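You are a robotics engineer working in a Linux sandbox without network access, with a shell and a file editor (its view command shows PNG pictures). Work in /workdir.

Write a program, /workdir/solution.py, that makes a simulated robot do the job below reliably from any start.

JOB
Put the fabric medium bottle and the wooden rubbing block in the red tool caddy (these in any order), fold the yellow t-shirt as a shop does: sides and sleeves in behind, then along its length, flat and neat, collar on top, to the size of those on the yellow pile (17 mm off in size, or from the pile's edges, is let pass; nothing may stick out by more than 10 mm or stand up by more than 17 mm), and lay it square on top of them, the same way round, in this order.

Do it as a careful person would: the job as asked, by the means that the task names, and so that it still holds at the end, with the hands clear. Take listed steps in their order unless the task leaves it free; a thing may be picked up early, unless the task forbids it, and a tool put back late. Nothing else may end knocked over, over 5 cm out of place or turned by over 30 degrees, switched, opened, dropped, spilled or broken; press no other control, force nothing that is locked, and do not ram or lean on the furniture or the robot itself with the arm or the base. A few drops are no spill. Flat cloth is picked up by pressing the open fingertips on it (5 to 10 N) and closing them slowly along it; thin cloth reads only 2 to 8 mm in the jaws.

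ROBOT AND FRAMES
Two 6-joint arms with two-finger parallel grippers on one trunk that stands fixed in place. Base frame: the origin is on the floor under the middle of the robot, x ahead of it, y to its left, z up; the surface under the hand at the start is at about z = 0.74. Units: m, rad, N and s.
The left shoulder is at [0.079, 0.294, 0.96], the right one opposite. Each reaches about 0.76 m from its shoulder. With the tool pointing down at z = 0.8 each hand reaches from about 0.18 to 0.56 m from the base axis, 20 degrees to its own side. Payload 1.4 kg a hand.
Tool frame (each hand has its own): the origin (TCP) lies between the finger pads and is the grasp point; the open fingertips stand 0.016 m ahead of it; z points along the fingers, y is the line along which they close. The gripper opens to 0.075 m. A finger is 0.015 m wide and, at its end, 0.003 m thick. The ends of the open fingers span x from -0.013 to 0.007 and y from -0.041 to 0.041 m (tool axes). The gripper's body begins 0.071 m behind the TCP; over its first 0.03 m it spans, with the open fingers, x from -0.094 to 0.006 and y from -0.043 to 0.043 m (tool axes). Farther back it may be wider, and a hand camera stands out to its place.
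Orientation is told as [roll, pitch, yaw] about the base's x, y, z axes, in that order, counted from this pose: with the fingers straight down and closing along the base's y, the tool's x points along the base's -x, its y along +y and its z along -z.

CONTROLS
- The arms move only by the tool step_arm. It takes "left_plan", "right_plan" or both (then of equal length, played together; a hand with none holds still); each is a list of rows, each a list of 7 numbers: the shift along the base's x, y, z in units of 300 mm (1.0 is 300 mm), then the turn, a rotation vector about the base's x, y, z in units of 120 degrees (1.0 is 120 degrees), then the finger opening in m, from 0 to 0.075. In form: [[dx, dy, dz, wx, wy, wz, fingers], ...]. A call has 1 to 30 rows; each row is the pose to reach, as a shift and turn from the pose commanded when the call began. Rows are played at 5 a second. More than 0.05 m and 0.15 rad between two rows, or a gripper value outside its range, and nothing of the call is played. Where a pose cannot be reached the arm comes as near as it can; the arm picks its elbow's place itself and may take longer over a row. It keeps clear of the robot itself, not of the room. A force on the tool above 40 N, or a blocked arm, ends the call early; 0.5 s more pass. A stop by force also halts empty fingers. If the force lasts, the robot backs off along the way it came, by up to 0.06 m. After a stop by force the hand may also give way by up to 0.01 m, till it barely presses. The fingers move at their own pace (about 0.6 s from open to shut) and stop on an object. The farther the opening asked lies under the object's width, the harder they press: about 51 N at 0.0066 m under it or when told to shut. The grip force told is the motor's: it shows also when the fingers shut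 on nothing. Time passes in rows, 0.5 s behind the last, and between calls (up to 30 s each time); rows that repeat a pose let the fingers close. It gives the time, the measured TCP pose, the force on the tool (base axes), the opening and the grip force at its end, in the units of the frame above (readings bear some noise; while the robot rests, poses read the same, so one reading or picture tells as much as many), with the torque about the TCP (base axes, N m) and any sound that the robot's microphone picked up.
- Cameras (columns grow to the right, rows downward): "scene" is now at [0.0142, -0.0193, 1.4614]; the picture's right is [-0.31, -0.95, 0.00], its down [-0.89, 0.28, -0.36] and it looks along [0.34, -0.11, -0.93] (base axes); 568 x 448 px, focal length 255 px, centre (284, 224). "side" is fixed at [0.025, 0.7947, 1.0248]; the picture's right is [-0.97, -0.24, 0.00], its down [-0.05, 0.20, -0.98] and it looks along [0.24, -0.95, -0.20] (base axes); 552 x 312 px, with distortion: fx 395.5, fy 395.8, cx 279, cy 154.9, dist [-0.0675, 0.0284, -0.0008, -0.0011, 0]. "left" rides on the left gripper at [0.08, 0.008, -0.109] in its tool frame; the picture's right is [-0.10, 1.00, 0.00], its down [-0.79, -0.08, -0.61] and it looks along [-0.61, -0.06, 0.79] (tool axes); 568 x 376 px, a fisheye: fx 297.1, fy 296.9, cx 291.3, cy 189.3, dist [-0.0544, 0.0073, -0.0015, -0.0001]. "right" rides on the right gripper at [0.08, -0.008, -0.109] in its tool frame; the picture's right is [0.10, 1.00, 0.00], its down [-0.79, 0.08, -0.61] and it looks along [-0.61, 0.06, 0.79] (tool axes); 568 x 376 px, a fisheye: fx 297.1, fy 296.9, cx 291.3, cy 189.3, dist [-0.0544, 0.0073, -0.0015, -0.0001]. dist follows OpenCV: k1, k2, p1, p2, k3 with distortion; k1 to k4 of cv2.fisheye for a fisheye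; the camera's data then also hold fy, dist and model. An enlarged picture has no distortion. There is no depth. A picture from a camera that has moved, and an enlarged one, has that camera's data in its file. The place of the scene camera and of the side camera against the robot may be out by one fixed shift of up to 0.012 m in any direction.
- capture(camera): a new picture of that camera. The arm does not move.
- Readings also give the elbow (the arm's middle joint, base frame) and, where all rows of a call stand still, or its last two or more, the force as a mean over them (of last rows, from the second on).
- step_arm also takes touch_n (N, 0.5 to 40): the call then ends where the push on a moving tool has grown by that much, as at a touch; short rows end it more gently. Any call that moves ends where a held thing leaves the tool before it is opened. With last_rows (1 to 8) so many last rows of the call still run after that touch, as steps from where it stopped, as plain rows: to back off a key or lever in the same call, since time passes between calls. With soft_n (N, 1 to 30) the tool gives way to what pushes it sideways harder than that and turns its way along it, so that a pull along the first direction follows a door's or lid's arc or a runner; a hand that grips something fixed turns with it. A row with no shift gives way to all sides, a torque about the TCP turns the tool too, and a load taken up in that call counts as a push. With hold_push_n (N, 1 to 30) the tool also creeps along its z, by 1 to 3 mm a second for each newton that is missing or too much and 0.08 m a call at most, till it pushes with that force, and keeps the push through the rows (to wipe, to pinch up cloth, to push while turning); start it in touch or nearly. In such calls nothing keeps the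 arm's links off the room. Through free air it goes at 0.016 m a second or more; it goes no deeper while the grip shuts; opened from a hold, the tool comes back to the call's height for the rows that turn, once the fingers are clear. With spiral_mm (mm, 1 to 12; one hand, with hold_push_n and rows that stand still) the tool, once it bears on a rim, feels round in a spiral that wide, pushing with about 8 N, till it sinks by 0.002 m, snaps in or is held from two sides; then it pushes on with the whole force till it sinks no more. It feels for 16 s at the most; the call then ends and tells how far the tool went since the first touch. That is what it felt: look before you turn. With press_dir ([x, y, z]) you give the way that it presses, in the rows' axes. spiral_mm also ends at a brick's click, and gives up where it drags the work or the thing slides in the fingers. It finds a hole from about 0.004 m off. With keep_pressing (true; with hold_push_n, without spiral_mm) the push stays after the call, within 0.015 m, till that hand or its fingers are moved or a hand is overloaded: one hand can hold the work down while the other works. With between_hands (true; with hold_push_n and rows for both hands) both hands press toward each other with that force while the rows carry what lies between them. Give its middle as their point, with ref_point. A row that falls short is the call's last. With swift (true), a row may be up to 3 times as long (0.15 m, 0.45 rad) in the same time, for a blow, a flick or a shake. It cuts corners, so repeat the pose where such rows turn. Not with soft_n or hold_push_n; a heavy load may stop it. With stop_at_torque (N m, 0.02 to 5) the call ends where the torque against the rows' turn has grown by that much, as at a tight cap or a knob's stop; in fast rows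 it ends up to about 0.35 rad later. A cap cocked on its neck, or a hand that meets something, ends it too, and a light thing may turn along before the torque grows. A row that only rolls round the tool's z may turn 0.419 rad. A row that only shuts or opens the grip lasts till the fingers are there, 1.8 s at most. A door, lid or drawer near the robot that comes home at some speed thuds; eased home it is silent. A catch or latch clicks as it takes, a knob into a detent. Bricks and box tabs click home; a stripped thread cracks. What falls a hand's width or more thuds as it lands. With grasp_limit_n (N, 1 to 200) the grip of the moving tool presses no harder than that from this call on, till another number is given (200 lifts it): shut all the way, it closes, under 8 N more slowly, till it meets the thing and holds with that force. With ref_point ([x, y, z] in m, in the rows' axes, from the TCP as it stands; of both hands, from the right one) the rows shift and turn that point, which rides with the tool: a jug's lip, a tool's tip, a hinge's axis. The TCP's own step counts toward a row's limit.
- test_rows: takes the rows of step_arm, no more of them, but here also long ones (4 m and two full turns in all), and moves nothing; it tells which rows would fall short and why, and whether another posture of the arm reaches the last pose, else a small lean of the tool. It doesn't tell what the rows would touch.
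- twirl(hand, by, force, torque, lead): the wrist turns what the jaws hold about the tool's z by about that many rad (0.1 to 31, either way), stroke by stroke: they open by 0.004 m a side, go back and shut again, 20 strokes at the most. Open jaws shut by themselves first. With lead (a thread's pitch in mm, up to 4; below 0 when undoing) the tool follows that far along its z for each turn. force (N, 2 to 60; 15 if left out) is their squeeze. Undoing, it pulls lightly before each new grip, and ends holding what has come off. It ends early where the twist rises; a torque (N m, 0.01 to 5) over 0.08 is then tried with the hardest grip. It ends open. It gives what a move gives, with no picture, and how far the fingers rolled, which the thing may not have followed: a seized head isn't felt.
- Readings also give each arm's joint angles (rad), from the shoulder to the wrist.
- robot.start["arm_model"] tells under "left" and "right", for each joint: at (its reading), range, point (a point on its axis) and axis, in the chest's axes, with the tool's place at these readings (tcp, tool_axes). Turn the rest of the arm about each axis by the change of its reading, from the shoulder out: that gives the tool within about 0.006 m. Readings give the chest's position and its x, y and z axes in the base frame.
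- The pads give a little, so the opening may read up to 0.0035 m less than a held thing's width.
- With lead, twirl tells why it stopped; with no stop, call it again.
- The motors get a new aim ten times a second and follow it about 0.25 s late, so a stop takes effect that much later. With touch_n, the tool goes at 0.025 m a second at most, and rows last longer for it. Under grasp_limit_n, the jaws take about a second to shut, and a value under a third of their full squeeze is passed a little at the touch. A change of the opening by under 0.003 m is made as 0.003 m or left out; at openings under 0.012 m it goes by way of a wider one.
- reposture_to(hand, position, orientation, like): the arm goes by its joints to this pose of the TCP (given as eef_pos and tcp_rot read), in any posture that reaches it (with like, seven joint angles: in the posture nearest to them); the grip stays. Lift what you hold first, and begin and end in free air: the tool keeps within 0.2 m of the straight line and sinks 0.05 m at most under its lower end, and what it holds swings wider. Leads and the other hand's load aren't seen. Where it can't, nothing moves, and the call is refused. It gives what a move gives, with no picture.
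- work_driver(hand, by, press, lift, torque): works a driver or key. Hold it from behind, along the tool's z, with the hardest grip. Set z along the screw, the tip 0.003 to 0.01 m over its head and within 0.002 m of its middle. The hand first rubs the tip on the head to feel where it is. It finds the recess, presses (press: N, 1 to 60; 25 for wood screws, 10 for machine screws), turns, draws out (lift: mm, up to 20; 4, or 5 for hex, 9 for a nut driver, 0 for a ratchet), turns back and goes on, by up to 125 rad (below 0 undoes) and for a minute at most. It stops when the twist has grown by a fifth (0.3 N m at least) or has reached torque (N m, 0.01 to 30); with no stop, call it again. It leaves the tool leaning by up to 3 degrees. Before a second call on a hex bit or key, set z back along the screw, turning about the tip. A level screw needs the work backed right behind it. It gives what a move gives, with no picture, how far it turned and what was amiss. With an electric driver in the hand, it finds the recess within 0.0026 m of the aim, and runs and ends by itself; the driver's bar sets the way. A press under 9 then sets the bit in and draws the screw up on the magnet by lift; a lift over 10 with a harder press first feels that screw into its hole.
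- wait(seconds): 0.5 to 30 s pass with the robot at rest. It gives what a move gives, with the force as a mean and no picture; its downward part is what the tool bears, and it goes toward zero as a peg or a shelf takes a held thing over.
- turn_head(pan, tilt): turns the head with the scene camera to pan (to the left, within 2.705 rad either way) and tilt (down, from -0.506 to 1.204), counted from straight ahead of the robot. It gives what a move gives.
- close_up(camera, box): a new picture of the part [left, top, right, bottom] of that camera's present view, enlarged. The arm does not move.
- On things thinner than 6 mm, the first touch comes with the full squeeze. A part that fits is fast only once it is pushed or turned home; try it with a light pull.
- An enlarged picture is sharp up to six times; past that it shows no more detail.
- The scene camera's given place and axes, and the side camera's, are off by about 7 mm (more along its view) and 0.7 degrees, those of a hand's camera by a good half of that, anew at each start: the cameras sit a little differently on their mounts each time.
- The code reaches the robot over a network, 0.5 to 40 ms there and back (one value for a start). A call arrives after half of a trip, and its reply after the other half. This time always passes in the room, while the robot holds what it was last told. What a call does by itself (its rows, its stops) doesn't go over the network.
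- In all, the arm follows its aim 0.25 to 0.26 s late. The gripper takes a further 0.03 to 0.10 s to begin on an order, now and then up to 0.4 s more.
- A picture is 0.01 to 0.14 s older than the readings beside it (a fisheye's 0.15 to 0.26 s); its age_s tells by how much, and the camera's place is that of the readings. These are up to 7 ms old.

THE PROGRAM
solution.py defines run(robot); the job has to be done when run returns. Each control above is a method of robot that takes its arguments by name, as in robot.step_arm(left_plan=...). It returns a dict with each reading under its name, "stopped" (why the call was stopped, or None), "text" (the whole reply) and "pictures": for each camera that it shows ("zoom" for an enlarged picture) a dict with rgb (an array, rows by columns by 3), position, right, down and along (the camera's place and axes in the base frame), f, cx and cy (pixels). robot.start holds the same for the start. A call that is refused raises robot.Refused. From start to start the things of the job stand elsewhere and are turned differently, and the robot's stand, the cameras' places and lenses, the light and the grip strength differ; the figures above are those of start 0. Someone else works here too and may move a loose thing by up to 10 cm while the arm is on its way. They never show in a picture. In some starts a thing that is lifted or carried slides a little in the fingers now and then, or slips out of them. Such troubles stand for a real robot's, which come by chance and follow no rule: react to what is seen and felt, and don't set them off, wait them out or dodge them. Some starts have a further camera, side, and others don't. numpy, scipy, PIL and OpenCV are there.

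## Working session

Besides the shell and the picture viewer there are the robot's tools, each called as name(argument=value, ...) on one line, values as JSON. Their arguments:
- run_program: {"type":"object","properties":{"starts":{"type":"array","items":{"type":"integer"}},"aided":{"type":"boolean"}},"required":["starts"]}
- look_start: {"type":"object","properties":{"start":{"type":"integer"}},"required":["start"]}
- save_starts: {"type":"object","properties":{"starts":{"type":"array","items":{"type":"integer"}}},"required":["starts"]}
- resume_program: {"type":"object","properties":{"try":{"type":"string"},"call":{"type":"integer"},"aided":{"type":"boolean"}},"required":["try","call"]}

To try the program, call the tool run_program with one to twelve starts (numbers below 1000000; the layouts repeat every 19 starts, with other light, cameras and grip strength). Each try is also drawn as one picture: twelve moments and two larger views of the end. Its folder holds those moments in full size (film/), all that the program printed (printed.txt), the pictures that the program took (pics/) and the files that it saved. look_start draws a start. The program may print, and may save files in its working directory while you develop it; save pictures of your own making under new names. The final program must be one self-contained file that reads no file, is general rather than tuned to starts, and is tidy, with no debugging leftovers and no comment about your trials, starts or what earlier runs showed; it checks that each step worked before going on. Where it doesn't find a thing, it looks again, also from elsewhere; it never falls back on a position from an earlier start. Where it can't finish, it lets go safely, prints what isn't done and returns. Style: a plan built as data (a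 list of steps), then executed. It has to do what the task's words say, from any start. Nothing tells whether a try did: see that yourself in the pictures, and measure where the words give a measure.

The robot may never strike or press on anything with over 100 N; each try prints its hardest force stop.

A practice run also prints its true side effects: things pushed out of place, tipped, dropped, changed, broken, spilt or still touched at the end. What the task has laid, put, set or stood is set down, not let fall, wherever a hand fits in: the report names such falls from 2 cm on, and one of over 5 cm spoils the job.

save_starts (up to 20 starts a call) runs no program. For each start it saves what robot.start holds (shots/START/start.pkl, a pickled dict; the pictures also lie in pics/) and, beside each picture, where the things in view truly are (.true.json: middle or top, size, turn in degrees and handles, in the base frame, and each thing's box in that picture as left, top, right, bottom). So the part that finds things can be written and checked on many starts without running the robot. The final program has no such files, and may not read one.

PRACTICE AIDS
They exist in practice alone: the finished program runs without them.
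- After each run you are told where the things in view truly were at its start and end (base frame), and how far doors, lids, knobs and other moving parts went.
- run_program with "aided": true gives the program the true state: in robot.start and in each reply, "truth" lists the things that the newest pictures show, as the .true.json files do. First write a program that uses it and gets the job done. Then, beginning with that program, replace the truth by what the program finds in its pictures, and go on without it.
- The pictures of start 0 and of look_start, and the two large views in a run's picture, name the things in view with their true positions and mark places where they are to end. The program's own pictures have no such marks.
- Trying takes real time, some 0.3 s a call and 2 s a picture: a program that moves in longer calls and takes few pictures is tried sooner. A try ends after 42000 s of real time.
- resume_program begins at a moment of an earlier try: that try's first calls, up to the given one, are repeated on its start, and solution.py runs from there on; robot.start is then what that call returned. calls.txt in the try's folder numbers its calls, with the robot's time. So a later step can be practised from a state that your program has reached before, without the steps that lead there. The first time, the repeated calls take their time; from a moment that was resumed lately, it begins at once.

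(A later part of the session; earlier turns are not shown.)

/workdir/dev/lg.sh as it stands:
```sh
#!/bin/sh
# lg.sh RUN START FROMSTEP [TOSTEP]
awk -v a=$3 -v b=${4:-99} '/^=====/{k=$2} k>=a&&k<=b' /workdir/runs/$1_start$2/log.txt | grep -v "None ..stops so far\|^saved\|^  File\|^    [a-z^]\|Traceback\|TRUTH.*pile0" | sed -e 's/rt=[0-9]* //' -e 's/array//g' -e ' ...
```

View /workdir/dev/t.png

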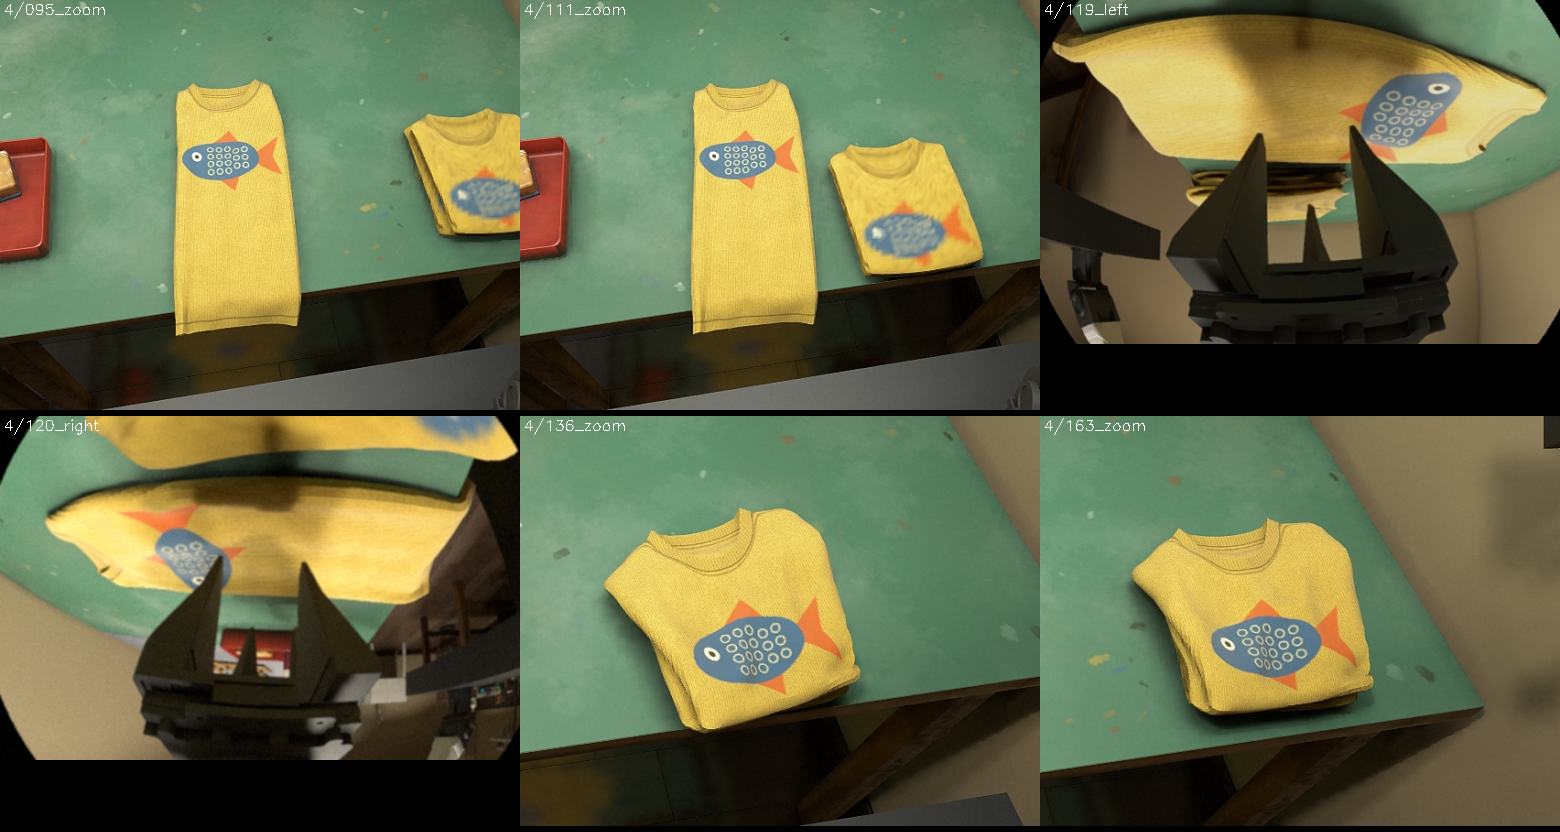

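```bash
cd /workdir; W=150 dev/lg.sh 017 17 1 | head -120
```

```text
===== 1 put the bottle in the caddy
#14 look<look_for close_up
 > find_caddy Frame(origin=([0.35 , 0.1434]), angle=0.0)
 > look_for Frame(origin=([ 0.2475, -0.0087]), angle=0.0)
#16 t=15.2 move<hover_over n=12 L p=[ 0.2507 -0.0101 0.8721] e=[1 0 2] lean=[-41 -1 0] F=[-2.9, 6.6, -0.8] w=0.075 g=0.0
#17 sight<left_hand_view capture
 > register (([-0.0074, -0.0285, 0.0039, -0.077 , -0.0588, 0.0056]), 648)
 > hover_over Frame(origin=([ 0.2523, -0.0101]), angle=0.0)
#19 t=16.8 move<pick_up n=4 L p=[ 0.2514 -0.0075 0.8153] e=[-3 5 4] lean=[-40 -1 0] F=[-0.8, 0.2, 3.0] w=0.075 g=0.0
#20 t=17.5 settle<pick_up n=1 L p=[ 0.2544 -0.0118 0.8101] e=[-2 3 2] lean=[-40 0 0] F=[-4.7, 5.6, 1.1] w=0.075 g=0.2
#21 t=19.4 pick_up<put_in_caddy n=4 L p=[ 0.2553 -0.0138 0.7752] e=[-1 1 3] lean=[-40 0 0] F=[-0.2, 0.4, 2.8] w=0.075 g=0.0
#22 t=21.9 grip<pick_up n=1 L p=[ 0.2553 -0.0141 0.7738] e=[-1 1 2] lean=[-40 0 0] F=[-2.5, 3.1, 0.1] w=0.0379 g=28.8
#24 t=23.0 move<pick_up n=3 L p=[ 0.2563 -0.0156 0.8323] e=[ 2 -4 -4] lean=[-41 1 0] F=[0.2, 0.1, -4.0] w=0.0379 g=29.3
#26 t=24.4 move<set_in_caddy n=4 L p=[ 0.3005 -0.0068 0.8386] e=[ 0 0 -1] lean=[-12 0 -1] F=[-4.8, 4.9, -1.0] w=0.0379 g=28.9
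#27 sight<left_hand_view capture
 > register (([-0.0014, 0.0032, -0.001 , -0.0476, -0.0622, -0.0506]), 754)
 > find_caddy Frame(origin=([0.353 , 0.1464]), angle=0.0)
#29 t=26.5 move<set_in_caddy n=7 L p=[0.3053 0.1631 0.8395] e=[-1 -1 -1] lean=[-9 -1 0] F=[5.3, -2.2, -1.7] w=0.0379 g=28.9
#30 t=30.1 set_in_caddy<put_in_caddy n=9 L p=[0.3058 0.1642 0.7753] e=[0 0 0] lean=[-10 0 0] F=[-5.3, 1.8, 0.2] w=0.0379 g=28.7
 ! stopped in row 9 (left hand): the force on the tool changed by as much as was asked; the commanded pose now lies on the row's line, as far along as
#31 t=31.1 grip<set_down_and_clear n=1 L p=[0.3059 0.1625 0.7754] e=[ 0 -1 0] lean=[-10 0 0] F=[4.5, -1.6, -0.1] w=0.0558 g=0.0
#33 t=34.0 move<park n=12 L p=[0.3749 0.421 1.1134] e=[-5 1 -7] lean=[16 58 0] F=[0.5, -0.5, -2.2] w=0.0449 g=0.0
#34 look<look_for close_up
 > find_caddy Frame(origin=([0.3491, 0.1471]), angle=-0.818450927734375)
 > look_for Frame(origin=([0.3108, 0.1811]), angle=0.0)
offsets {'left': ([-0.009 , -0.0222, 0.0029]), 'right': ([ 0.0002, -0.0031, 0.0067])}
TRUTH (last seen) yellow t-shirt {'centre': [0.424, -0.24, 0.742], 'corners': [[0.193, -0.073, 0.742], [0.193, -0.406, 0.742], [0.539, -0.492, 0.743],
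TRUTH (last seen) pile {'centre': [0.324, -0.644, 0.771], 'yaw': -85.0, 'tilt': 0}
===== 2 put the block in the caddy
#35 look<look_for close_up
 > find_caddy Frame(origin=([0.3491, 0.1464]), angle=-0.818450927734375)
 > look_for Frame(origin=([0.44 , 0.0404]), angle=0.0)
#37 t=37.5 move<hover_over n=11 L p=[0.4525 0.0387 0.829 ] e=[10 -2 4] lean=[-1 2 0] F=[-6.2, 3.3, -0.1] w=0.0639 g=0.0
#38 sight<left_hand_view capture
 > register (([ 0.0202, 0.0102, 0.0129, -0.046 , -0.1363, 0.0125]), 456)
 > hover_over Frame(origin=([0.4425, 0.0389]), angle=0.0)
#40 t=38.8 move<pick_up n=3 L p=[0.4384 0.0457 0.796 ] e=[-7 7 11] lean=[ 0 -1 1] F=[4.0, -2.1, 17.0] w=0.0638 g=0.0
#41 t=39.5 settle<pick_up n=1 L p=[0.4379 0.0448 0.7948] e=[-13 11 17] lean=[ 0 -2 2] F=[-2.2, 1.4, 24.0] w=0.0639 g=0.1
#42 t=41.1 pick_up<put_in_caddy n=4 L p=[0.4382 0.0461 0.796 ] e=[-12 12 0] lean=[-1 -2 2] F=[4.8, -2.4, 14.7] w=0.0637 g=0.1
 ! stopped in row 3 (left hand): the force on the tool changed by as much as was asked; the commanded pose now lies on the row's line, as far along as
#43 t=41.8 grip<set_down_and_clear n=1 L p=[0.4381 0.0461 0.7961] e=[-12 12 0] lean=[-1 -2 2] F=[4.3, -2.4, 13.3] w=0.0637 g=0.1
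#45 t=45.2 move<park n=13 L p=[0.3598 0.4377 1.1041] e=[-20 18 -16] lean=[18 56 1] F=[2.2, 0.7, 2.5] w=0.0449 g=0.0
#46 look<look_for close_up
 > find_caddy Frame(origin=([0.349 , 0.1471]), angle=-0.818450927734375)
 > look_for Frame(origin=([0.44 , 0.0404]), angle=0.0)
#48 t=48.3 move<hover_over n=11 L p=[0.4376 0.0534 0.8175] e=[-5 13 -8] lean=[-1 -1 2] F=[-5.3, 4.2, 0.3] w=0.0639 g=0.1
#49 sight<left_hand_view capture
 > register (([-0.0074, 0.0052, -0.0026, -0.0461, -0.118 , 0.0014]), 582)
 > hover_over Frame(origin=([0.4427, 0.0413]), angle=-2.6025543212890625)
#51 t=49.6 move<pick_up n=3 L p=[0.4266 0.0524 0.7869] e=[-19 11 2] lean=[-3 -4 2] F=[0.6, 0.6, 12.5] w=0.0641 g=1.4
#52 t=50.4 settle<pick_up n=1 L p=[0.4339 0.0435 0.7831] e=[-24 10 -1] lean=[-3 -5 2] F=[-8.2, 4.8, 8.9] w=0.0639 g=0.6
#53 t=51.7 pick_up<put_in_caddy n=4 L p=[0.433 0.0436 0.7834] e=[-25 10 0] lean=[-3 -5 2] F=[-0.1, -0.3, 1.9] w=0.0639 g=0.1
 ! stopped in row 2 (left hand): the force on the tool changed by as much as was asked; the commanded pose now lies on the row's line, as far along as
#54 t=52.4 grip<set_down_and_clear n=1 L p=[0.433 0.0436 0.7834] e=[-25 10 0] lean=[-3 -5 2] F=[0.2, -0.2, 1.7] w=0.0639 g=0.0
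#56 t=55.8 move<park n=14 L p=[0.3507 0.4336 1.1097] e=[-29 14 -10] lean=[19 54 1] F=[0.1, -0.1, -3.2] w=0.0449 g=0.1
#57 look<look_for close_up
 > find_caddy Frame(origin=([0.3532, 0.135 ]), angle=-2.4895553588867188)
 > look_for Frame(origin=([0.443 , 0.0452]), angle=-2.4895553588867188)
#59 t=58.8 move<hover_over n=11 L p=[0.4314 0.0545 0.8243] e=[-15 9 -1] lean=[-3 -2 2] F=[-5.2, 3.7, -1.2] w=0.0639 g=0.0
#60 sight<left_hand_view capture
 > register (([ 0.0016, -0.0047, -0.0001, -0.0432, -0.1204, 0.0001]), 544)
 > hover_over Frame(origin=([0.4464, 0.0448]), angle=-1.6365814208984375)
#62 t=60.1 move<pick_up n=3 L p=[0.4207 0.0595 0.7896] e=[-29 15 5] lean=[-2 -6 3] F=[-1.4, 0.9, 5.2] w=0.0638 g=0.0
#63 t=60.8 settle<pick_up n=1 L p=[0.4358 0.0448 0.7845] e=[-26 10 3] lean=[-2 -5 1] F=[-8.8, 4.4, 3.5] w=0.064 g=0.2
#64 t=62.0 pick_up<put_in_caddy n=4 L p=[0.4336 0.0457 0.7825] e=[-28 11 0] lean=[-2 -5 1] F=[6.8, -4.6, 0.4] w=0.0639 g=0.0
 ! stopped in row 2 (left hand): the force on the tool changed by as much as was asked; the commanded pose now lies on the row's line, as far along as
#65 t=62.8 grip<set_down_and_clear n=1 L p=[0.4353 0.045 0.7838] e=[-26 11 1] lean=[-2 -5 1] F=[-2.8, 1.5, -0.7] w=0.0639 g=0.1
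#67 t=66.2 move<park n=14 L p=[0.352 0.4333 1.1159] e=[-28 13 -4] lean=[19 54 1] F=[-0.7, -0.2, -3.3] w=0.0449 g=0.1
#68 look<look_for close_up
 > find_caddy Frame(origin=([0.3533, 0.1349]), angle=-2.2906112670898438)
 > look_for Frame(origin=([0.4565, 0.0356]), angle=2.935673475265503)
#70 t=69.1 move<hover_over n=11 L p=[0.4438 0.0489 0.8289] e=[-16 13 4] lean=[ 2 -2 2] F=[-4.9, 2.9, -0.9] w=0.0639 g=0.1
#71 sight<left_hand_view capture
 > register (([ 0.0054, 0.0031, 0.0024, -0.0533, -0.1287, 0.0003]), 496)
 > hover_over Frame(origin=([0.4596, 0.0372]), angle=1.0609116554260254)
#73 t=70.5 move<pick_up n=3 L p=[0.4354 0.0531 0.7922] e=[-27 16 7] lean=[ 1 -5 3] F=[-1.8, 2.2, 4.2] w=0.0638 g=0.0
#74 t=71.2 settle<pick_up n=1 L p=[0.4465 0.0402 0.7885] e=[-28 14 9] lean=[ 1 -6 2] F=[-7.8, 4.2, 8.1] w=0.0639 g=0.1
#75 t=72.0 pick_up<put_in_caddy n=4 L p=[0.4501 0.0378 0.7914] e=[-24 12 0] lean=[ 1 -5 1] F=[-10.8, 6.1, 1.0] w=0.0639 g=0.0
 ! stopped in row 1 (left hand): the force on the tool changed by as much as was asked; the commanded pose now lies on the row's line, as far along as
#76 t=72.8 grip<set_down_and_clear n=1 L p=[0.4495 0.0378 0.7914] e=[-25 12 0] lean=[ 1 -5 2] F=[6.3, -4.2, 3.4] w=0.0639 g=0.0
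#78 t=76.0 move<park n=13 L p=[0.3535 0.4322 1.1082] e=[-26 12 -12] lean=[19 54 1] F=[0.0, -0.1, -3.2] w=0.0449 g=0.1
#79 look<look_for close_up
 > find_caddy Frame(origin=([0.3564, 0.133 ]), angle=-2.3859405517578125)
 > look_for Frame(origin=([0.4665, 0.0269]), angle=4.085616588592529)
#81 t=79.2 move<hover_over n=12 L p=[0.452 0.0425 0.8215] e=[-18 15 -3] lean=[ 3 -1 -1] F=[-6.0, 3.9, -0.3] w=0.0639 g=0.0
#82 sight<left_hand_view capture
 > register (([-0.0062, 0.002 , -0.0009, -0.0256, -0.1037, 0.0012]), 628)
 > hover_over Frame(origin=([0.4694, 0.0278]), angle=4.969740867614746)
#84 t=80.6 move<pick_up n=3 L p=[0.4441 0.0405 0.7883] e=[-29 12 3] lean=[ 4 -2 2] F=[3.2, -0.8, 9.0] w=0.0639 g=0.0
#85 t=81.3 settle<pick_up n=1 L p=[0.4568 0.0313 0.7847] e=[-28 12 2] lean=[ 4 -1 2] F=[-9.7, 5.4, 4.1] w=0.0639 g=0.0
#86 t=82.5 pick_up<put_in_caddy n=4 L p=[0.4575 0.031 0.7826] e=[-27 12 0] lean=[ 5 -2 2] F=[-7.7, 3.9, -0.6] w=0.0639 g=0.0
 ! stopped in row 2 (left hand): the force on the tool changed by as much as was asked; the commanded pose now lies on the row's line, as far along as
#87 t=83.2 grip<set_down_and_clear n=1 L p=[0.4575 0.031 0.7827] e=[-27 12 0] lean=[ 5 -2 2] F=[-7.1, 3.9, -0.7] w=0.0639 g=0.1
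#89 t=86.6 move<park n=14 L p=[0.3486 0.435 1.1152] e=[-31 15 -5] lean=[19 53 1] F=[-0.3, 0.9, -2.4] w=0.0449 g=0.0
#90 look<look_for close_up
 > find_caddy Frame(origin=([0.3703, 0.1198]), angle=-1.3322219848632812)
 > look_for Frame(origin=([0.47 , 0.025]), angle=5.710594654083252)
#92 t=89.8 move<hover_over n=12 L p=[0.4515 0.0368 0.8256] e=[-23 11 1] lean=[5 2 1] F=[-7.3, 3.4, -0.1] w=0.0639 g=0.0
#93 sight<left_hand_view capture
 > register (([ 0.0026, -0.0038, -0.0004, -0.0551, -0.0913, -0.0014]), 464)
 > hover_over Frame(origin=([0.472 , 0.0264]), angle=5.44033145904541)
#95 t=91.2 move<pick_up n=3 L p=[0.4443 0.0408 0.7886] e=[-31 14 3] lean=[ 5 -2 2] F=[-0.6, 1.3, 3.9] w=0.0638 g=0.1
#96 t=91.9 settle<pick_up n=1 L p=[0.4617 0.0283 0.7867] e=[-26 11 4] lean=[ 5 -1 1] F=[-6.7, 5.1, 1.6] w=0.0639 g=0.1
#97 t=93.2 pick_up<put_in_caddy n=4 L p=[0.4623 0.0235 0.787 ] e=[-25 7 0] lean=[ 5 -1 0] F=[1.8, -0.4, 3.4] w=0.064 g=0.5
 ! stopped in row 2 (left hand): the force on the tool changed by as much as was asked; the commanded pose now lies on the row's line, as far along as
#98 t=93.9 grip<set_down_and_clear n=1 L p=[0.4623 0.0235 0.7871] e=[-25 7 0] lean=[ 5 -1 0] F=[1.8, -0.6, 2.5] w=0.064 g=0.4
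#100 t=97.3 move<park n=14 L p=[0.3485 0.4287 1.1094] e=[-31 9 -11] lean=[18 53 0] F=[-1.0, -0.3, -1.8] w=0.0449 g=0.0
 ~~~~~~^^^^^^^^^^^
main.Trouble: the block is not in the caddy

#101 t=98.2 grip n=1 L p=[0.3513 0.4256 1.1126] e=[-29 6 -7] lean=[16 54 0] F=[1.4, 2.0, 3.1] w=0.0299 g=0.1
#101 t=98.2 grip n=1 R p=[ 0.4208 -0.4176 1.2746] e=[ 1 2 -5] lean=[-14 79 0] F=[-0.7, 0.7, -4.3] w=0.03 g=0.1
#103 t=99.6 move<park n=4 L p=[0.348 0.426 1.1116] e=[-32 6 -8] lean=[16 53 0] F=[2.4, 0.1, 3.0] w=0.0449 g=0.1
#103 t=99.6 move<park n=4 R p=[ 0.4181 -0.417 1.2684] e=[ -2 3 -12] lean=[-14 77 0] F=[1.5, -1.1, 3.8] w=0.045 g=0.0
#104 look close_up
TRUTH yellow t-shirt {'centre': [0.424, -0.24, 0.742], 'corners': [[0.193, -0.073, 0.742], [0.193, -0.406, 0.742], [0.539, -0.492, 0.742], [0.54, 0.01
TRUTH pile {'centre': [0.324, -0.644, 0.771], 'yaw': -85.0, 'tilt': 0}
```

View /workdir/runs/017_start17/film.png

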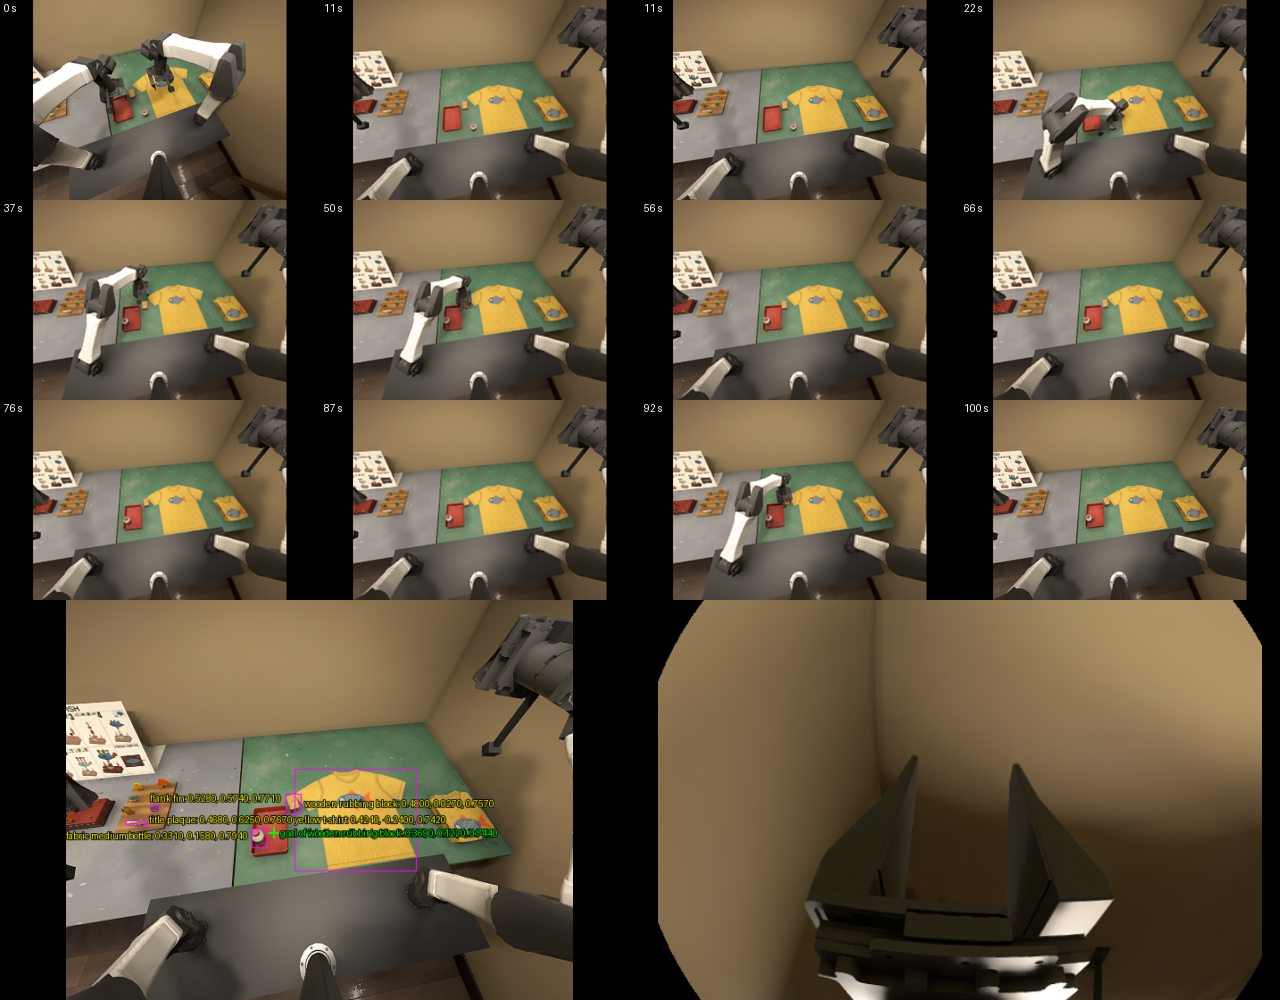

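```bash
cd /workdir; grep -h "    !" runs/017_*/log.txt | sed 's/row [0-9]*/row N/g' | cut -c1-700 | sort | uniq -c | sort -rn | head -12; echo; W=150 dev/lg.sh 017 2 3 | head -50
```

```text
     14     ! stopped in row N (left hand): the force on the tool changed by as much as was asked; the commanded pose now lies on the row's line, as far along as the tool got ["stopped in row N (left hand): the force on the tool changed by as much as was asked; the commanded pose now lies on the row's line, as far along as the tool got"]
      4     ! None ["left hand out of reach, approached as far as the arm can: row N (row N: the arm would meet the robot's body; short by 0.0 m and 0.0 rad)"]
      2     ! stopped in row N (right hand): the force on the tool changed by as much as was asked; the commanded pose now lies on the row's line, as far along as the tool got ["stopped in row N (right hand): the force on the tool changed by as much as was asked; the commanded pose now lies on the row's line, as far along as the tool got"]
      2     ! stopped in row N (right hand): the arm was blocked (forearm on something outside); the commanded pose is now the measured one ['the right forearm leant on something, up to 42 N', 'hardest press of base, trunk or arm so far: 40 N', 'stopped in row N (right hand): the arm was blocked (forearm on something outside); the commanded pose is now the measured one']
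      2     ! stopped in row N (right hand): the arm was blocked (forearm on something outside); the commanded pose is now the measured one ['the right forearm leant on something, up to 39 N', 'hardest press of base, trunk or arm so far: 40 N', 'stopped in row N (right hand): the arm was blocked (forearm on something outside); the commanded pose is now the measured one']
      2     ! None ['hardest press of base, trunk or arm so far: 40 N']
      1     ! stopped in row N (right hand): the force on the tool passed its limit at 44 N (the readings are from after the stop); the commanded pose is now the measured one ['the right forearm leant on something, up to 37 N', 'hardest press of base, trunk or arm so far: 33 N', 'stopped in row N (right hand): the force on the tool passed its limit at 44 N (the readings are from after the stop); the commanded pose is now the measured one']
      1     ! stopped in row N (right hand): the arm was blocked; the commanded pose is now the measured one ['the right forearm leant on something, up to 59 N', 'hardest press of base, trunk or arm so far: 33 N', 'stopped in row N (right hand): the arm was blocked; the commanded pose is now the measured one']
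      1     ! stopped in row N (right hand): the arm was blocked; the commanded pose is now the measured one ['the right forearm leant on something, up to 52 N', 'hardest press of base, trunk or arm so far: 40 N', 'stopped in row N (right hand): the arm was blocked; the commanded pose is now the measured one']
      1     ! stopped in row N (right hand): the arm was blocked; the commanded pose is now the measured one ['the right forearm leant on something, up to 35 N', 'stopped in row N (right hand): the arm was blocked; the commanded pose is now the measured one']
      1     ! stopped in row N (right hand): the arm was blocked; the commanded pose is now the measured one ['the right forearm leant on something, up to 32 N', 'stopped in row N (right hand): the arm was blocked; the commanded pose is now the measured one']
      1     ! stopped in row N (right hand): the arm was blocked; the commanded pose is now the measured one ['the right forearm leant on something, up to 25 N', 'hardest press of base, trunk or arm so far: 40 N', 'stopped in row N (right hand): the arm was blocked; the commanded pose is now the measured one']

===== 3 take the shirt by the hem
#72 look<locate_shirt close_up
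 > register (([ 0.0001, 0.0001, -0. , -0. , -0. , -0.0001]), 1426)
#74 t=81.0 move<pinch n=16 L p=[ 0.32 -0.2009 0.8018] e=[ 6 -2 -1] lean=[-6 21 -6] F=[-3.9, 7.8, -0.7] w=0.0445 g=0.0
#75 sight<pinch capture
 > register (([ 0.0002, 0.0041, 0.0046, 0.0096, -0.0675, 0.0047]), 734)
#76 t=82.1 pinch<take_hem n=2 L p=[ 0.3102 -0.1959 0.7778] e=[0 0 0] lean=[-7 20 -4] F=[-3.3, 13.3, 4.0] w=0.0445 g=0.1
 ! None 
#77 t=83.0 settle<pinch n=1 L p=[ 0.3139 -0.1999 0.7775] e=[ 1 -2 0] lean=[-7 20 -4] F=[-3.0, 7.9, 3.6] w=0.0445 g=0.0
#78 t=84.4 touch_down<pinch n=11 L p=[ 0.3123 -0.1997 0.7561] e=[0 0 6] lean=[-7 20 -4] F=[3.0, -5.4, 6.6] w=0.0445 g=0.1
 ! None 
#79 t=85.5 grip<pinch n=1 L p=[ 0.3115 -0.2001 0.755 ] e=[-1 0 6] lean=[-6 20 -5] F=[-0.5, 5.2, 6.5] w=0.0 g=36.6
#80 t=86.3 pinch<take_hem n=1 L p=[ 0.3169 -0.2033 0.7634] e=[ 5 -4 4] lean=[-7 21 -4] F=[-4.1, 10.1, 0.0] w=0.0453 g=0.0
#82 t=87.1 move<pinch n=1 L p=[ 0.3171 -0.1956 0.7999] e=[ 3 3 -3] lean=[-6 24 -5] F=[3.4, -9.5, 0.1] w=0.0503 g=0.0
#83 sight<pinch capture
 > register (([-0.007 , -0.0056, 0.0006, 0.0218, -0.0223, -0.0096]), 666)
#84 t=88.2 pinch<take_hem n=2 L p=[ 0.3194 -0.2007 0.7705] e=[ 5 -2 3] lean=[-5 24 -3] F=[-5.0, 12.7, -0.1] w=0.0503 g=0.1
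#85 t=89.0 settle<pinch n=1 L p=[ 0.3158 -0.1952 0.7655] e=[ 5 2 -2] lean=[-6 23 -2] F=[5.6, -12.2, -1.6] w=0.0503 g=0.1
#86 t=91.1 touch_down<pinch n=11 L p=[ 0.3112 -0.1973 0.7481] e=[0 0 6] lean=[-6 22 -3] F=[5.8, -8.8, 8.0] w=0.0503 g=0.0
 ! None 
#87 t=92.3 grip<pinch n=1 L p=[ 0.311 -0.1975 0.748 ] e=[0 0 6] lean=[-6 22 -4] F=[4.9, -5.5, 8.1] w=0.0 g=38.9
#88 t=93.5 pinch<take_hem n=1 L p=[ 0.3131 -0.197 0.7515] e=[2 0 0] lean=[-6 22 -3] F=[1.2, -1.5, -0.4] w=0.0497 g=0.1
#90 t=94.6 move<pinch n=2 L p=[ 0.3187 -0.2002 0.8025] e=[ 4 -2 -1] lean=[-6 24 -6] F=[-1.4, 0.8, -2.9] w=0.0547 g=0.1
#91 sight<pinch capture
 > register (([ 0.0017, -0.0026, 0.0194, -0.0129, -0.051 , -0.0116]), 762)
#92 t=95.9 pinch<take_hem n=3 L p=[ 0.3195 -0.1967 0.7727] e=[5 2 5] lean=[-6 22 -2] F=[-4.7, 12.2, 0.1] w=0.0547 g=0.2
#93 t=96.7 settle<pinch n=1 L p=[ 0.3171 -0.1975 0.7711] e=[6 2 3] lean=[-6 22 -2] F=[3.0, -6.4, 0.8] w=0.0547 g=0.0
#94 t=98.2 touch_down<pinch n=11 L p=[ 0.3145 -0.2003 0.7479] e=[0 0 6] lean=[-6 21 -2] F=[-2.7, 12.4, 4.3] w=0.0547 g=0.1
 ! None 
#95 t=99.4 grip<pinch n=1 L p=[ 0.3144 -0.2003 0.7477] e=[0 0 6] lean=[-6 21 -2] F=[-1.7, 11.2, 6.0] w=0.0 g=40.0
#96 t=100.6 pinch<take_hem n=1 L p=[ 0.3159 -0.1994 0.7512] e=[ 1 1 -1] lean=[-6 22 -2] F=[2.7, -0.7, -2.0] w=0.0546 g=0.1
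#98 t=101.6 move<pinch n=2 L p=[ 0.3182 -0.2002 0.8023] e=[ 4 -2 -1] lean=[-6 23 -6] F=[-0.4, -0.8, -2.4] w=0.0596 g=0.0
#99 sight<pinch capture
 > register (([-0.0004, 0.0029, 0.0125, 0.0082, -0.0493, -0.0052]), 740)
#100 t=103.0 pinch<take_hem n=3 L p=[ 0.3135 -0.1961 0.771 ] e=[-1 2 3] lean=[-6 22 -3] F=[-5.4, 11.4, 0.6] w=0.0596 g=0.1
#101 t=104.6 touch_down<pinch n=11 L p=[ 0.3136 -0.197 0.7483] e=[0 0 6] lean=[-6 22 -3] F=[1.5, 2.0, 8.6] w=0.0596 g=0.3
 ! None 
#102 t=105.8 grip<pinch n=1 L p=[ 0.3116 -0.1983 0.7466] e=[-2 -1 6] lean=[-6 21 -4] F=[4.6, -2.9, 6.7] w=0.0 g=38.9
#103 t=106.5 pinch<take_hem n=1 L p=[ 0.3142 -0.1985 0.7518] e=[ 1 -2 1] lean=[-6 23 -3] F=[-0.9, 3.4, -2.6] w=0.0601 g=0.0
 ~~~~~~^^^^^^^^^^^
 ~~~~~^^^^^^^^^^^^^^^^^^^^^^^^^^^^^^^^^^^^^^^^^^^^^^^^^^^^^^^^^^^^^^^
main.Trouble: the fingers get no hold on the shirt

#104 t=107.5 grip n=1 L p=[ 0.3145 -0.1965 0.7518] e=[1 1 1] lean=[-6 23 -3] F=[3.4, -5.1, -1.3] w=0.0301 g=0.0
#104 t=107.5 grip n=1 R p=[ 0.4189 -0.4208 1.2722] e=[-1 -1 -8] lean=[-15 79 -1] F=[-0.2, -0.7, -0.2] w=0.03 g=0.0
#106 t=111.7 move<park n=18 L p=[0.3801 0.4218 1.1202] e=[0 2 0] lean=[17 60 0] F=[-0.4, -1.2, -2.7] w=0.0451 g=0.1
#106 t=111.7 move<park n=18 R p=[ 0.4183 -0.421 1.2687] e=[ -2 -1 -11] lean=[-15 78 0] F=[3.2, -0.1, 5.6] w=0.045 g=0.1
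#107 look close_up
TRUTH yellow t-shirt {'centre': [0.524, -0.29, 0.742], 'corners': [[0.293, -0.123, 0.742], [0.293, -0.456, 0.742], [0.639, -0.542, 0.743], [0.639, -0.
TRUTH pile {'centre': [0.425, -0.682, 0.771], 'yaw': -87.0, 'tilt': 0}
```

```bash
cd /workdir; grep -h WALL runs/017_*/log.txt;  W=150 dev/lg.sh 017 10 6 | head -60; W=150 dev/lg.sh 017 9 6 | head -30
```

```text
WALL est -0.7459999999999999 tip [ 0.3572 -0.7651  0.8612] shirt Frame(origin=array([ 0.24  , -0.1961]), angle=np.float64(0.08323701350084423))
WALL est -0.6419999999999998 tip [ 0.3552 -0.6542  0.8576] shirt Frame(origin=array([ 0.1902, -0.0921]), angle=np.float64(0.24126813012971995))
===== 6 draw the pile within reach of both hands
#89 look<shirt_points close_up
 > side_line (Frame(origin=([0.2405, 0.0261]), angle=np.float64(-5.836861727598942)), np.float64(0.0019313351725600237))
 > side_line (Frame(origin=([ 0.2239, -0.1643]), angle=np.float64(-3.4794106107912137)), np.float64(0.005521931892942086))
 > measure_strip (Frame(origin=([ 0.6744, -0.1051]), angle=np.float64(-4.658136169195078)), np.float64(0.18176465253644225))
#90 look<see_print close_up
 > register (([ 0.0246, 0.0147, 0. , -0. , -0. , -0.0494]), 664)
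 > see_pile Frame(origin=([ 0.3661, -0.5485]), angle=np.float64(-5.5652776983202905))
#92 t=109.0 move<push_pile n=13 R p=[ 0.3579 -0.6406 0.8259] e=[-1 -6 -1] lean=[-96 17 -1] F=[-5.8, 4.3, -1.1] w=0.075 g=0.0
#93 sight<push_pile capture
 > register (([0.0059, 0.0205, 0.006 , 0.0437, 0.0191, 0.0484]), 506)
#95 t=110.5 move<push_pile n=4 R p=[ 0.3573 -0.6659 0.8016] e=[-2 -1 0] lean=[-98 16 -1] F=[-5.5, 6.3, -0.1] w=0.075 g=0.1
#96 t=111.4 push_pile<fetch_pile n=2 R p=[ 0.3565 -0.665 0.7752] e=[-3 -1 1] lean=[-97 15 -1] F=[-0.4, 0.5, 2.3] w=0.075 g=0.0
#97 t=114.2 touch_down<push_pile n=11 R p=[ 0.3575 -0.667 0.7654] e=[-2 -3 6] lean=[-97 15 -1] F=[0.6, 0.8, 3.1] w=0.075 g=0.0
#98 t=115.4 push_pile<fetch_pile n=20 R p=[ 0.3606 -0.6554 0.7597] e=[0 0 6] lean=[-97 10 -2] F=[5.6, -5.7, -2.5] w=0.075 g=0.1
 ! stopped in row 4 (right hand): the arm was blocked (forearm on something outside); the commanded pose is now the measured one ['the right forearm l
#99 t=116.4 push_pile<fetch_pile n=1 R p=[ 0.3504 -0.6489 0.7684] e=[0 0 0] lean=[-97 8 -6] F=[5.1, -4.2, -2.8] w=0.075 g=0.0
 ! stopped in row 1 (right hand): the arm was blocked (forearm on something outside); the commanded pose is now the measured one ['the right forearm l
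#101 t=117.6 move<park n=16 R p=[ 0.3471 -0.6459 0.829 ] e=[0 0 0] lean=[-97 8 -6] F=[-0.7, 1.0, 1.3] w=0.045 g=0.2
 ! stopped in row 4 (right hand): the arm was blocked; the commanded pose is now the measured one ['the right forearm leant on something, up to 35 N',
#102 look<see_print close_up
#103 look<see_print close_up
#104 look<see_print close_up
 > register (([ 0.0199, 0.0123, 0. , -0. , -0. , -0.0418]), 672)
 > see_pile Frame(origin=([ 0.3646, -0.539 ]), angle=np.float64(-5.655832161839044))
#106 t=119.6 move<push_pile n=1 R p=[ 0.357 -0.6263 0.8213] e=[ 0 -1 -6] lean=[-96 8 0] F=[6.1, -7.3, -1.5] w=0.075 g=0.1
#107 sight<push_pile capture
 > register (([ 0.0015, 0.0078, -0.0017, 0.0198, 0.027 , 0.0039]), 466)
#109 t=121.0 move<push_pile n=3 R p=[ 0.3587 -0.6388 0.8059] e=[0 0 0] lean=[-96 8 -1] F=[5.6, -4.4, 0.3] w=0.075 g=0.1
 ! stopped in row 3 (right hand): the arm was blocked (forearm on something outside); the commanded pose is now the measured one ['the right forearm l
#110 t=122.2 push_pile<fetch_pile n=3 R p=[ 0.3608 -0.6379 0.7941] e=[0 0 0] lean=[-96 8 -1] F=[1.7, -1.0, 0.6] w=0.075 g=0.0
 ! stopped in row 3 (right hand): the arm was blocked; the commanded pose is now the measured one ['the right forearm leant on something, up to 32 N',
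#111 t=124.9 touch_down<push_pile n=11 R p=[ 0.3543 -0.6396 0.7944] e=[-7 -2 6] lean=[-97 8 -1] F=[0.1, 2.3, 0.6] w=0.075 g=0.1
 ! None ['the right forearm leant on something, up to 6 N']
#112 t=126.0 push_pile<fetch_pile n=18 R p=[ 0.352 -0.6195 0.7944] e=[0 0 6] lean=[-95 2 -4] F=[7.0, -4.2, -1.3] w=0.075 g=0.1
 ! stopped in row 3 (right hand): the arm was blocked (forearm on something outside); the commanded pose is now the measured one ['the right forearm l
#113 t=126.8 push_pile<fetch_pile n=1 R p=[ 0.3278 -0.6078 0.8145] e=[-24 32 14] lean=[-95 -3 -9] F=[-9.1, 29.6, -0.8] w=0.075 g=0.0
 ! None ['the right forearm leant on something, up to 37 N', 'hardest press of base, trunk or arm so far: 32 N']
#115 t=128.0 move<park n=16 R p=[ 0.3327 -0.6141 0.8692] e=[0 0 0] lean=[-94 1 -8] F=[-6.5, 7.1, -2.2] w=0.0579 g=0.1
 ! stopped in row 4 (right hand): the force on the tool passed its limit at 44 N (the readings are from after the stop); the commanded pose is now the
#116 look<see_print close_up
#117 look<see_print close_up
#118 look<see_print close_up
 > register (([ 0.0198, 0.0122, 0. , -0. , -0. , -0.041 ]), 628)
 > see_pile Frame(origin=([ 0.3644, -0.5389]), angle=np.float64(-5.4805854078411524))
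#120 t=130.1 move<push_pile n=2 R p=[ 0.3539 -0.6252 0.8209] e=[-3 -1 -6] lean=[-95 7 0] F=[5.8, -7.4, -0.8] w=0.075 g=0.0
 ! None ['the right forearm leant on something, up to 5 N', 'hardest press of base, trunk or arm so far: 33 N']
#121 sight<push_pile capture
 > register (([ 0.0002, 0.0013, 0.0014, -0.0014, 0.0225, 0.0097]), 432)
#123 t=131.5 move<push_pile n=3 R p=[ 0.3586 -0.6297 0.8068] e=[0 0 0] lean=[-95 6 -2] F=[-6.3, 8.7, 0.4] w=0.075 g=0.0
 ! stopped in row 3 (right hand): the arm was blocked; the commanded pose is now the measured one ['the right forearm leant on something, up to 59 N',
#124 t=132.9 push_pile<fetch_pile n=3 R p=[ 0.3557 -0.6349 0.7938] e=[0 0 0] lean=[-95 6 -2] F=[3.6, 3.0, 2.6] w=0.075 g=0.0
 ! stopped in row 3 (right hand): the arm was blocked (forearm on something outside); the commanded pose is now the measured one ['the right forearm l
#125 t=135.7 touch_down<push_pile n=11 R p=[ 0.3544 -0.6363 0.7927] e=[-1 -1 6] lean=[-95 7 -1] F=[4.7, 1.9, 3.4] w=0.075 g=0.0
 ! None ['the right forearm leant on something, up to 11 N', 'hardest press of base, trunk or arm so far: 40 N']
#126 t=136.8 push_pile<fetch_pile n=18 R p=[ 0.3495 -0.6228 0.7995] e=[0 0 6] lean=[-95 3 -3] F=[3.8, 1.3, 4.1] w=0.075 g=0.1
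 ! stopped in row 3 (right hand): the arm was blocked (forearm on something outside); the commanded pose is now the measured one ['the right forearm l
#127 t=137.7 push_pile<fetch_pile n=1 R p=[ 0.341 -0.6124 0.8049] e=[0 0 0] lean=[-94 0 -6] F=[6.8, -4.2, 0.6] w=0.075 g=0.0
 ! stopped in row 1 (right hand): the arm was blocked (forearm on something outside); the commanded pose is now the measured one ['the right forearm l
#129 t=138.7 move<park n=17 R p=[ 0.3386 -0.6079 0.8136] e=[0 0 0] lean=[-94 -1 -7] F=[2.9, -2.9, -0.5] w=0.075 g=0.1
===== 6 draw the pile within reach of both hands
#80 look<shirt_points close_up
 > side_line (Frame(origin=([0.2542, 0.0106]), angle=np.float64(-2.884559181313003)), np.float64(0.002784580343998356))
 > side_line (Frame(origin=([ 0.2393, -0.159 ]), angle=np.float64(-4.113688595378842)), np.float64(0.0021566454956527233))
 > measure_strip (Frame(origin=([ 0.6844, -0.101 ]), angle=np.float64(-3.4991238883459226)), np.float64(0.17510756789093088))
#81 look<see_print close_up
 > register (([ 0.0263, 0.0211, 0. , 0. , -0. , -0.0498]), 602)
 > see_pile Frame(origin=([ 0.4916, -0.5911]), angle=np.float64(0.7120544262782911))
 ~~~~~~^^^^^^^^^^^
main.Trouble: the pile does not come within reach of both hands

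#82 t=100.6 grip n=1 L p=[0.3787 0.4206 1.1155] e=[-1 1 -5] lean=[15 59 0] F=[1.4, -1.5, 0.0] w=0.0296 g=0.0
#82 t=100.6 grip n=1 R p=[ 0.4247 -0.4169 1.2815] e=[5 3 1] lean=[-16 81 0] F=[0.5, 0.6, -0.5] w=0.03 g=0.0
#84 t=102.0 move<park n=4 L p=[0.3749 0.4183 1.113 ] e=[-5 -2 -7] lean=[15 58 0] F=[1.6, 0.5, 3.7] w=0.0448 g=0.0
#84 t=102.0 move<park n=4 R p=[ 0.4171 -0.4148 1.2692] e=[ -3 5 -11] lean=[-16 78 0] F=[1.9, -0.3, 3.7] w=0.045 g=0.1
#85 look close_up
TRUTH yellow t-shirt {'centre': [0.488, -0.081, 0.745], 'corners': [[0.268, -0.146, 0.708], [0.674, -0.185, 0.747], [0.675, -0.007, 0.754], [0.269, 0.
TRUTH pile {'centre': [0.498, -0.587, 0.771], 'yaw': -89.0, 'tilt': 0}
```

View /workdir/runs/017_start10/film.png

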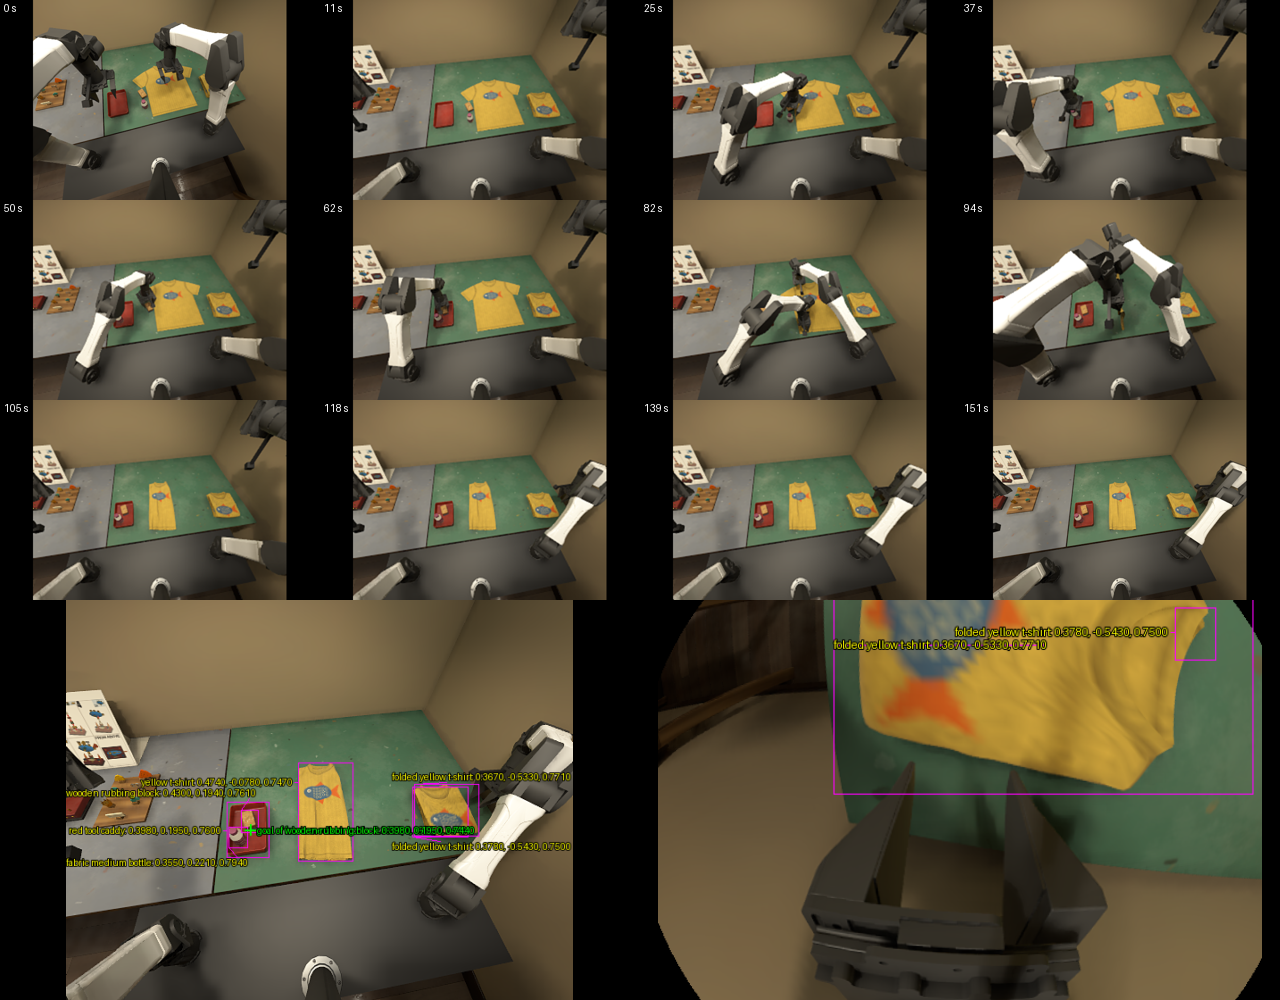

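```bash
cd /workdir; ls runs/017_start10/film runs/017_start10/pics | grep -v json | tr '\n' ' '; grep -n "WALL" -B6 runs/017_start10/log.txt | cut -c1-200; cat dev/kin.py | head -60
```

```text
runs/017_start10/film: 00_0s.png 01_11s.png 02_25s.png 03_37s.png 04_50s.png 05_62s.png 06_82s.png 07_94s.png 08_105s.png 09_118s.png 10_139s.png 11_151s.png  runs/017_start10/pics: 000_left.png 000_right.png 000_scene.png 000_side.png 004_scene.png 005_zoom.png 008_left.png 009_right.png 013_scene.png 014_zoom.png 022_zoom.png 026_left.png 037_left.png 047_zoom.png 048_zoom.png 051_left.png 063_left.png 072_zoom.png 073_zoom.png 077_left.png 085_zoom.png 088_right.png 105_zoom.png 106_zoom.png 109_right.png 120_zoom.png 121_zoom.png 122_zoom.png 125_right.png 135_zoom.png 136_zoom.png 137_zoom.png 140_right.png 151_zoom.png 152_zoom.png 153_zoom.png 156_right.png 169_zoom.png 22-TRUTH (last seen) pile {'centre': [0.368, -0.542, 0.771], 'yaw': -95.0, 'tilt': 0}
23-TRUTH (last seen) pile0 {'centre': [0.378, -0.544, 0.75], 'yaw': -98.0, 'tilt': 0}
24-saved 0 at call 13
25-#15 t=14.5 rt=44 move n=12 R p=[ 0.3577 -0.6908  0.8569] e=[-2  5 -3] lean=[-78  54  -1] F=[-4.1, 3.4, 0.9] w=0.0 g=43.6
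26-#16 t=18.3 rt=53  n=13 R p=[ 0.3572 -0.7651  0.8612] e=[-3  0  1] lean=[-81  55   0] F=[2.8, -3.3, -0.1] w=0.0 g=43.6
27-    ! stopped in row 11 (right hand): the force on the tool changed by as much as was asked; the commanded pose now lies on the row's line, as far along as the tool got ["stopped in row 11 (right h
28:WALL est -0.7459999999999999 tip [ 0.3572 -0.7651  0.8612] shirt Frame(origin=array([ 0.24  , -0.1961]), angle=np.float64(0.08323701350084423))
import numpy as np
from scipy.spatial.transform import Rotation as Rot
DOWN=np.diag([-1.,1.,-1.])
def rot(yaw=0.,pitch=0.,roll=0.):
    """yaw about base z; pitch>0 leans finger tips outward (toward tool's body side)"""
    return (Rot.from_euler('z',yaw)*Rot.from_euler('y',-pitch)*Rot.from_euler('x',roll)).as_matrix()@DOWN
LO=np.array([-2.583,-1.536,0.035,-1.536,0.035,-2.059]);HI=np.array([3.019,2.059,3.054,1.536,3.107,2.059])
def ik(side,p,R):
    s=1 if side=='left' else -1
    w=np.asarray(p)+R@np.array([-0.044,0,-0.1663])-np.array([0.06,0.3*s,0.96])
    az=np.arctan2(w[1],w[0]); r=np.hypot(w[0],w[1])-0.02
    M=Rot.from_euler('z',-az).as_matrix()@R@DOWN
    # M = Ry(a) Rx(b) Rz(c)
    a,b,c=Rot.from_matrix(M).as_euler('YXZ')
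    r4=r+0.074*np.sin(a); z4=w[2]+0.074*np.cos(a)
    L1=0.264;L2=np.hypot(0.245,0.06);d=np.hypot(r4,z4)
    slack=L1+L2-d
    ce=np.clip((d*d-L1*L1-L2*L2)/(2*L1*L2),-1,1);e=np.arccos(ce)
    q2=np.arctan2(r4,z4)-np.arctan2(L2*np.sin(e),L1+L2*np.cos(e))
    q3=e+np.arctan2(0.06,0.245)
    q4=a+np.pi-q2-q3
    q=np.array([-s*az,q2,q3,q4,np.pi/2+s*b,s*c])
    return q,slack,float(min((q-LO).min(),(HI-q).min()))
if __name__=='__main__':
    import pickle
    d=pickle.load(open('shots/0/start.pkl','rb'))
    for side in('left','right'):
        R=Rot.from_euler('xyz',d[side+'_tcp_rot']).as_matrix()@DOWN
        print(ik(side,d[side+'_eef_pos'],R),d[side+'_joint angles'])
    # reach map: max x for each y, for tool yaw/pitch
    print('right hand, z=0.756; x range per y')
    for yaw,pitch in [(0,0),(0,20),(0,35),(90,0),(90,25),(90,-25),(-90,0),(-90,25),(-90,-25),(180,0),(180,-30),(45,30),(30,35)]:
        out=[]
        for y in np.arange(-0.7,0.31,0.1):
            ok=[x for x in np.arange(0.15,0.85,0.005) if (lambda r:r[1]>0.008 and r[2]>0.03)(ik('right',[x,y,0.756],rot(np.radians(yaw),np.radians(pitch))))]
            out.append('%.2f-%.2f'%(min(ok),max(ok)) if ok else '    -    ')
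        print('%4d %3d '%(yaw,pitch),' '.join(out))
    print('         ',' '.join('%9.1f'%y for y in np.arange(-0.7,0.31,0.1)))
```

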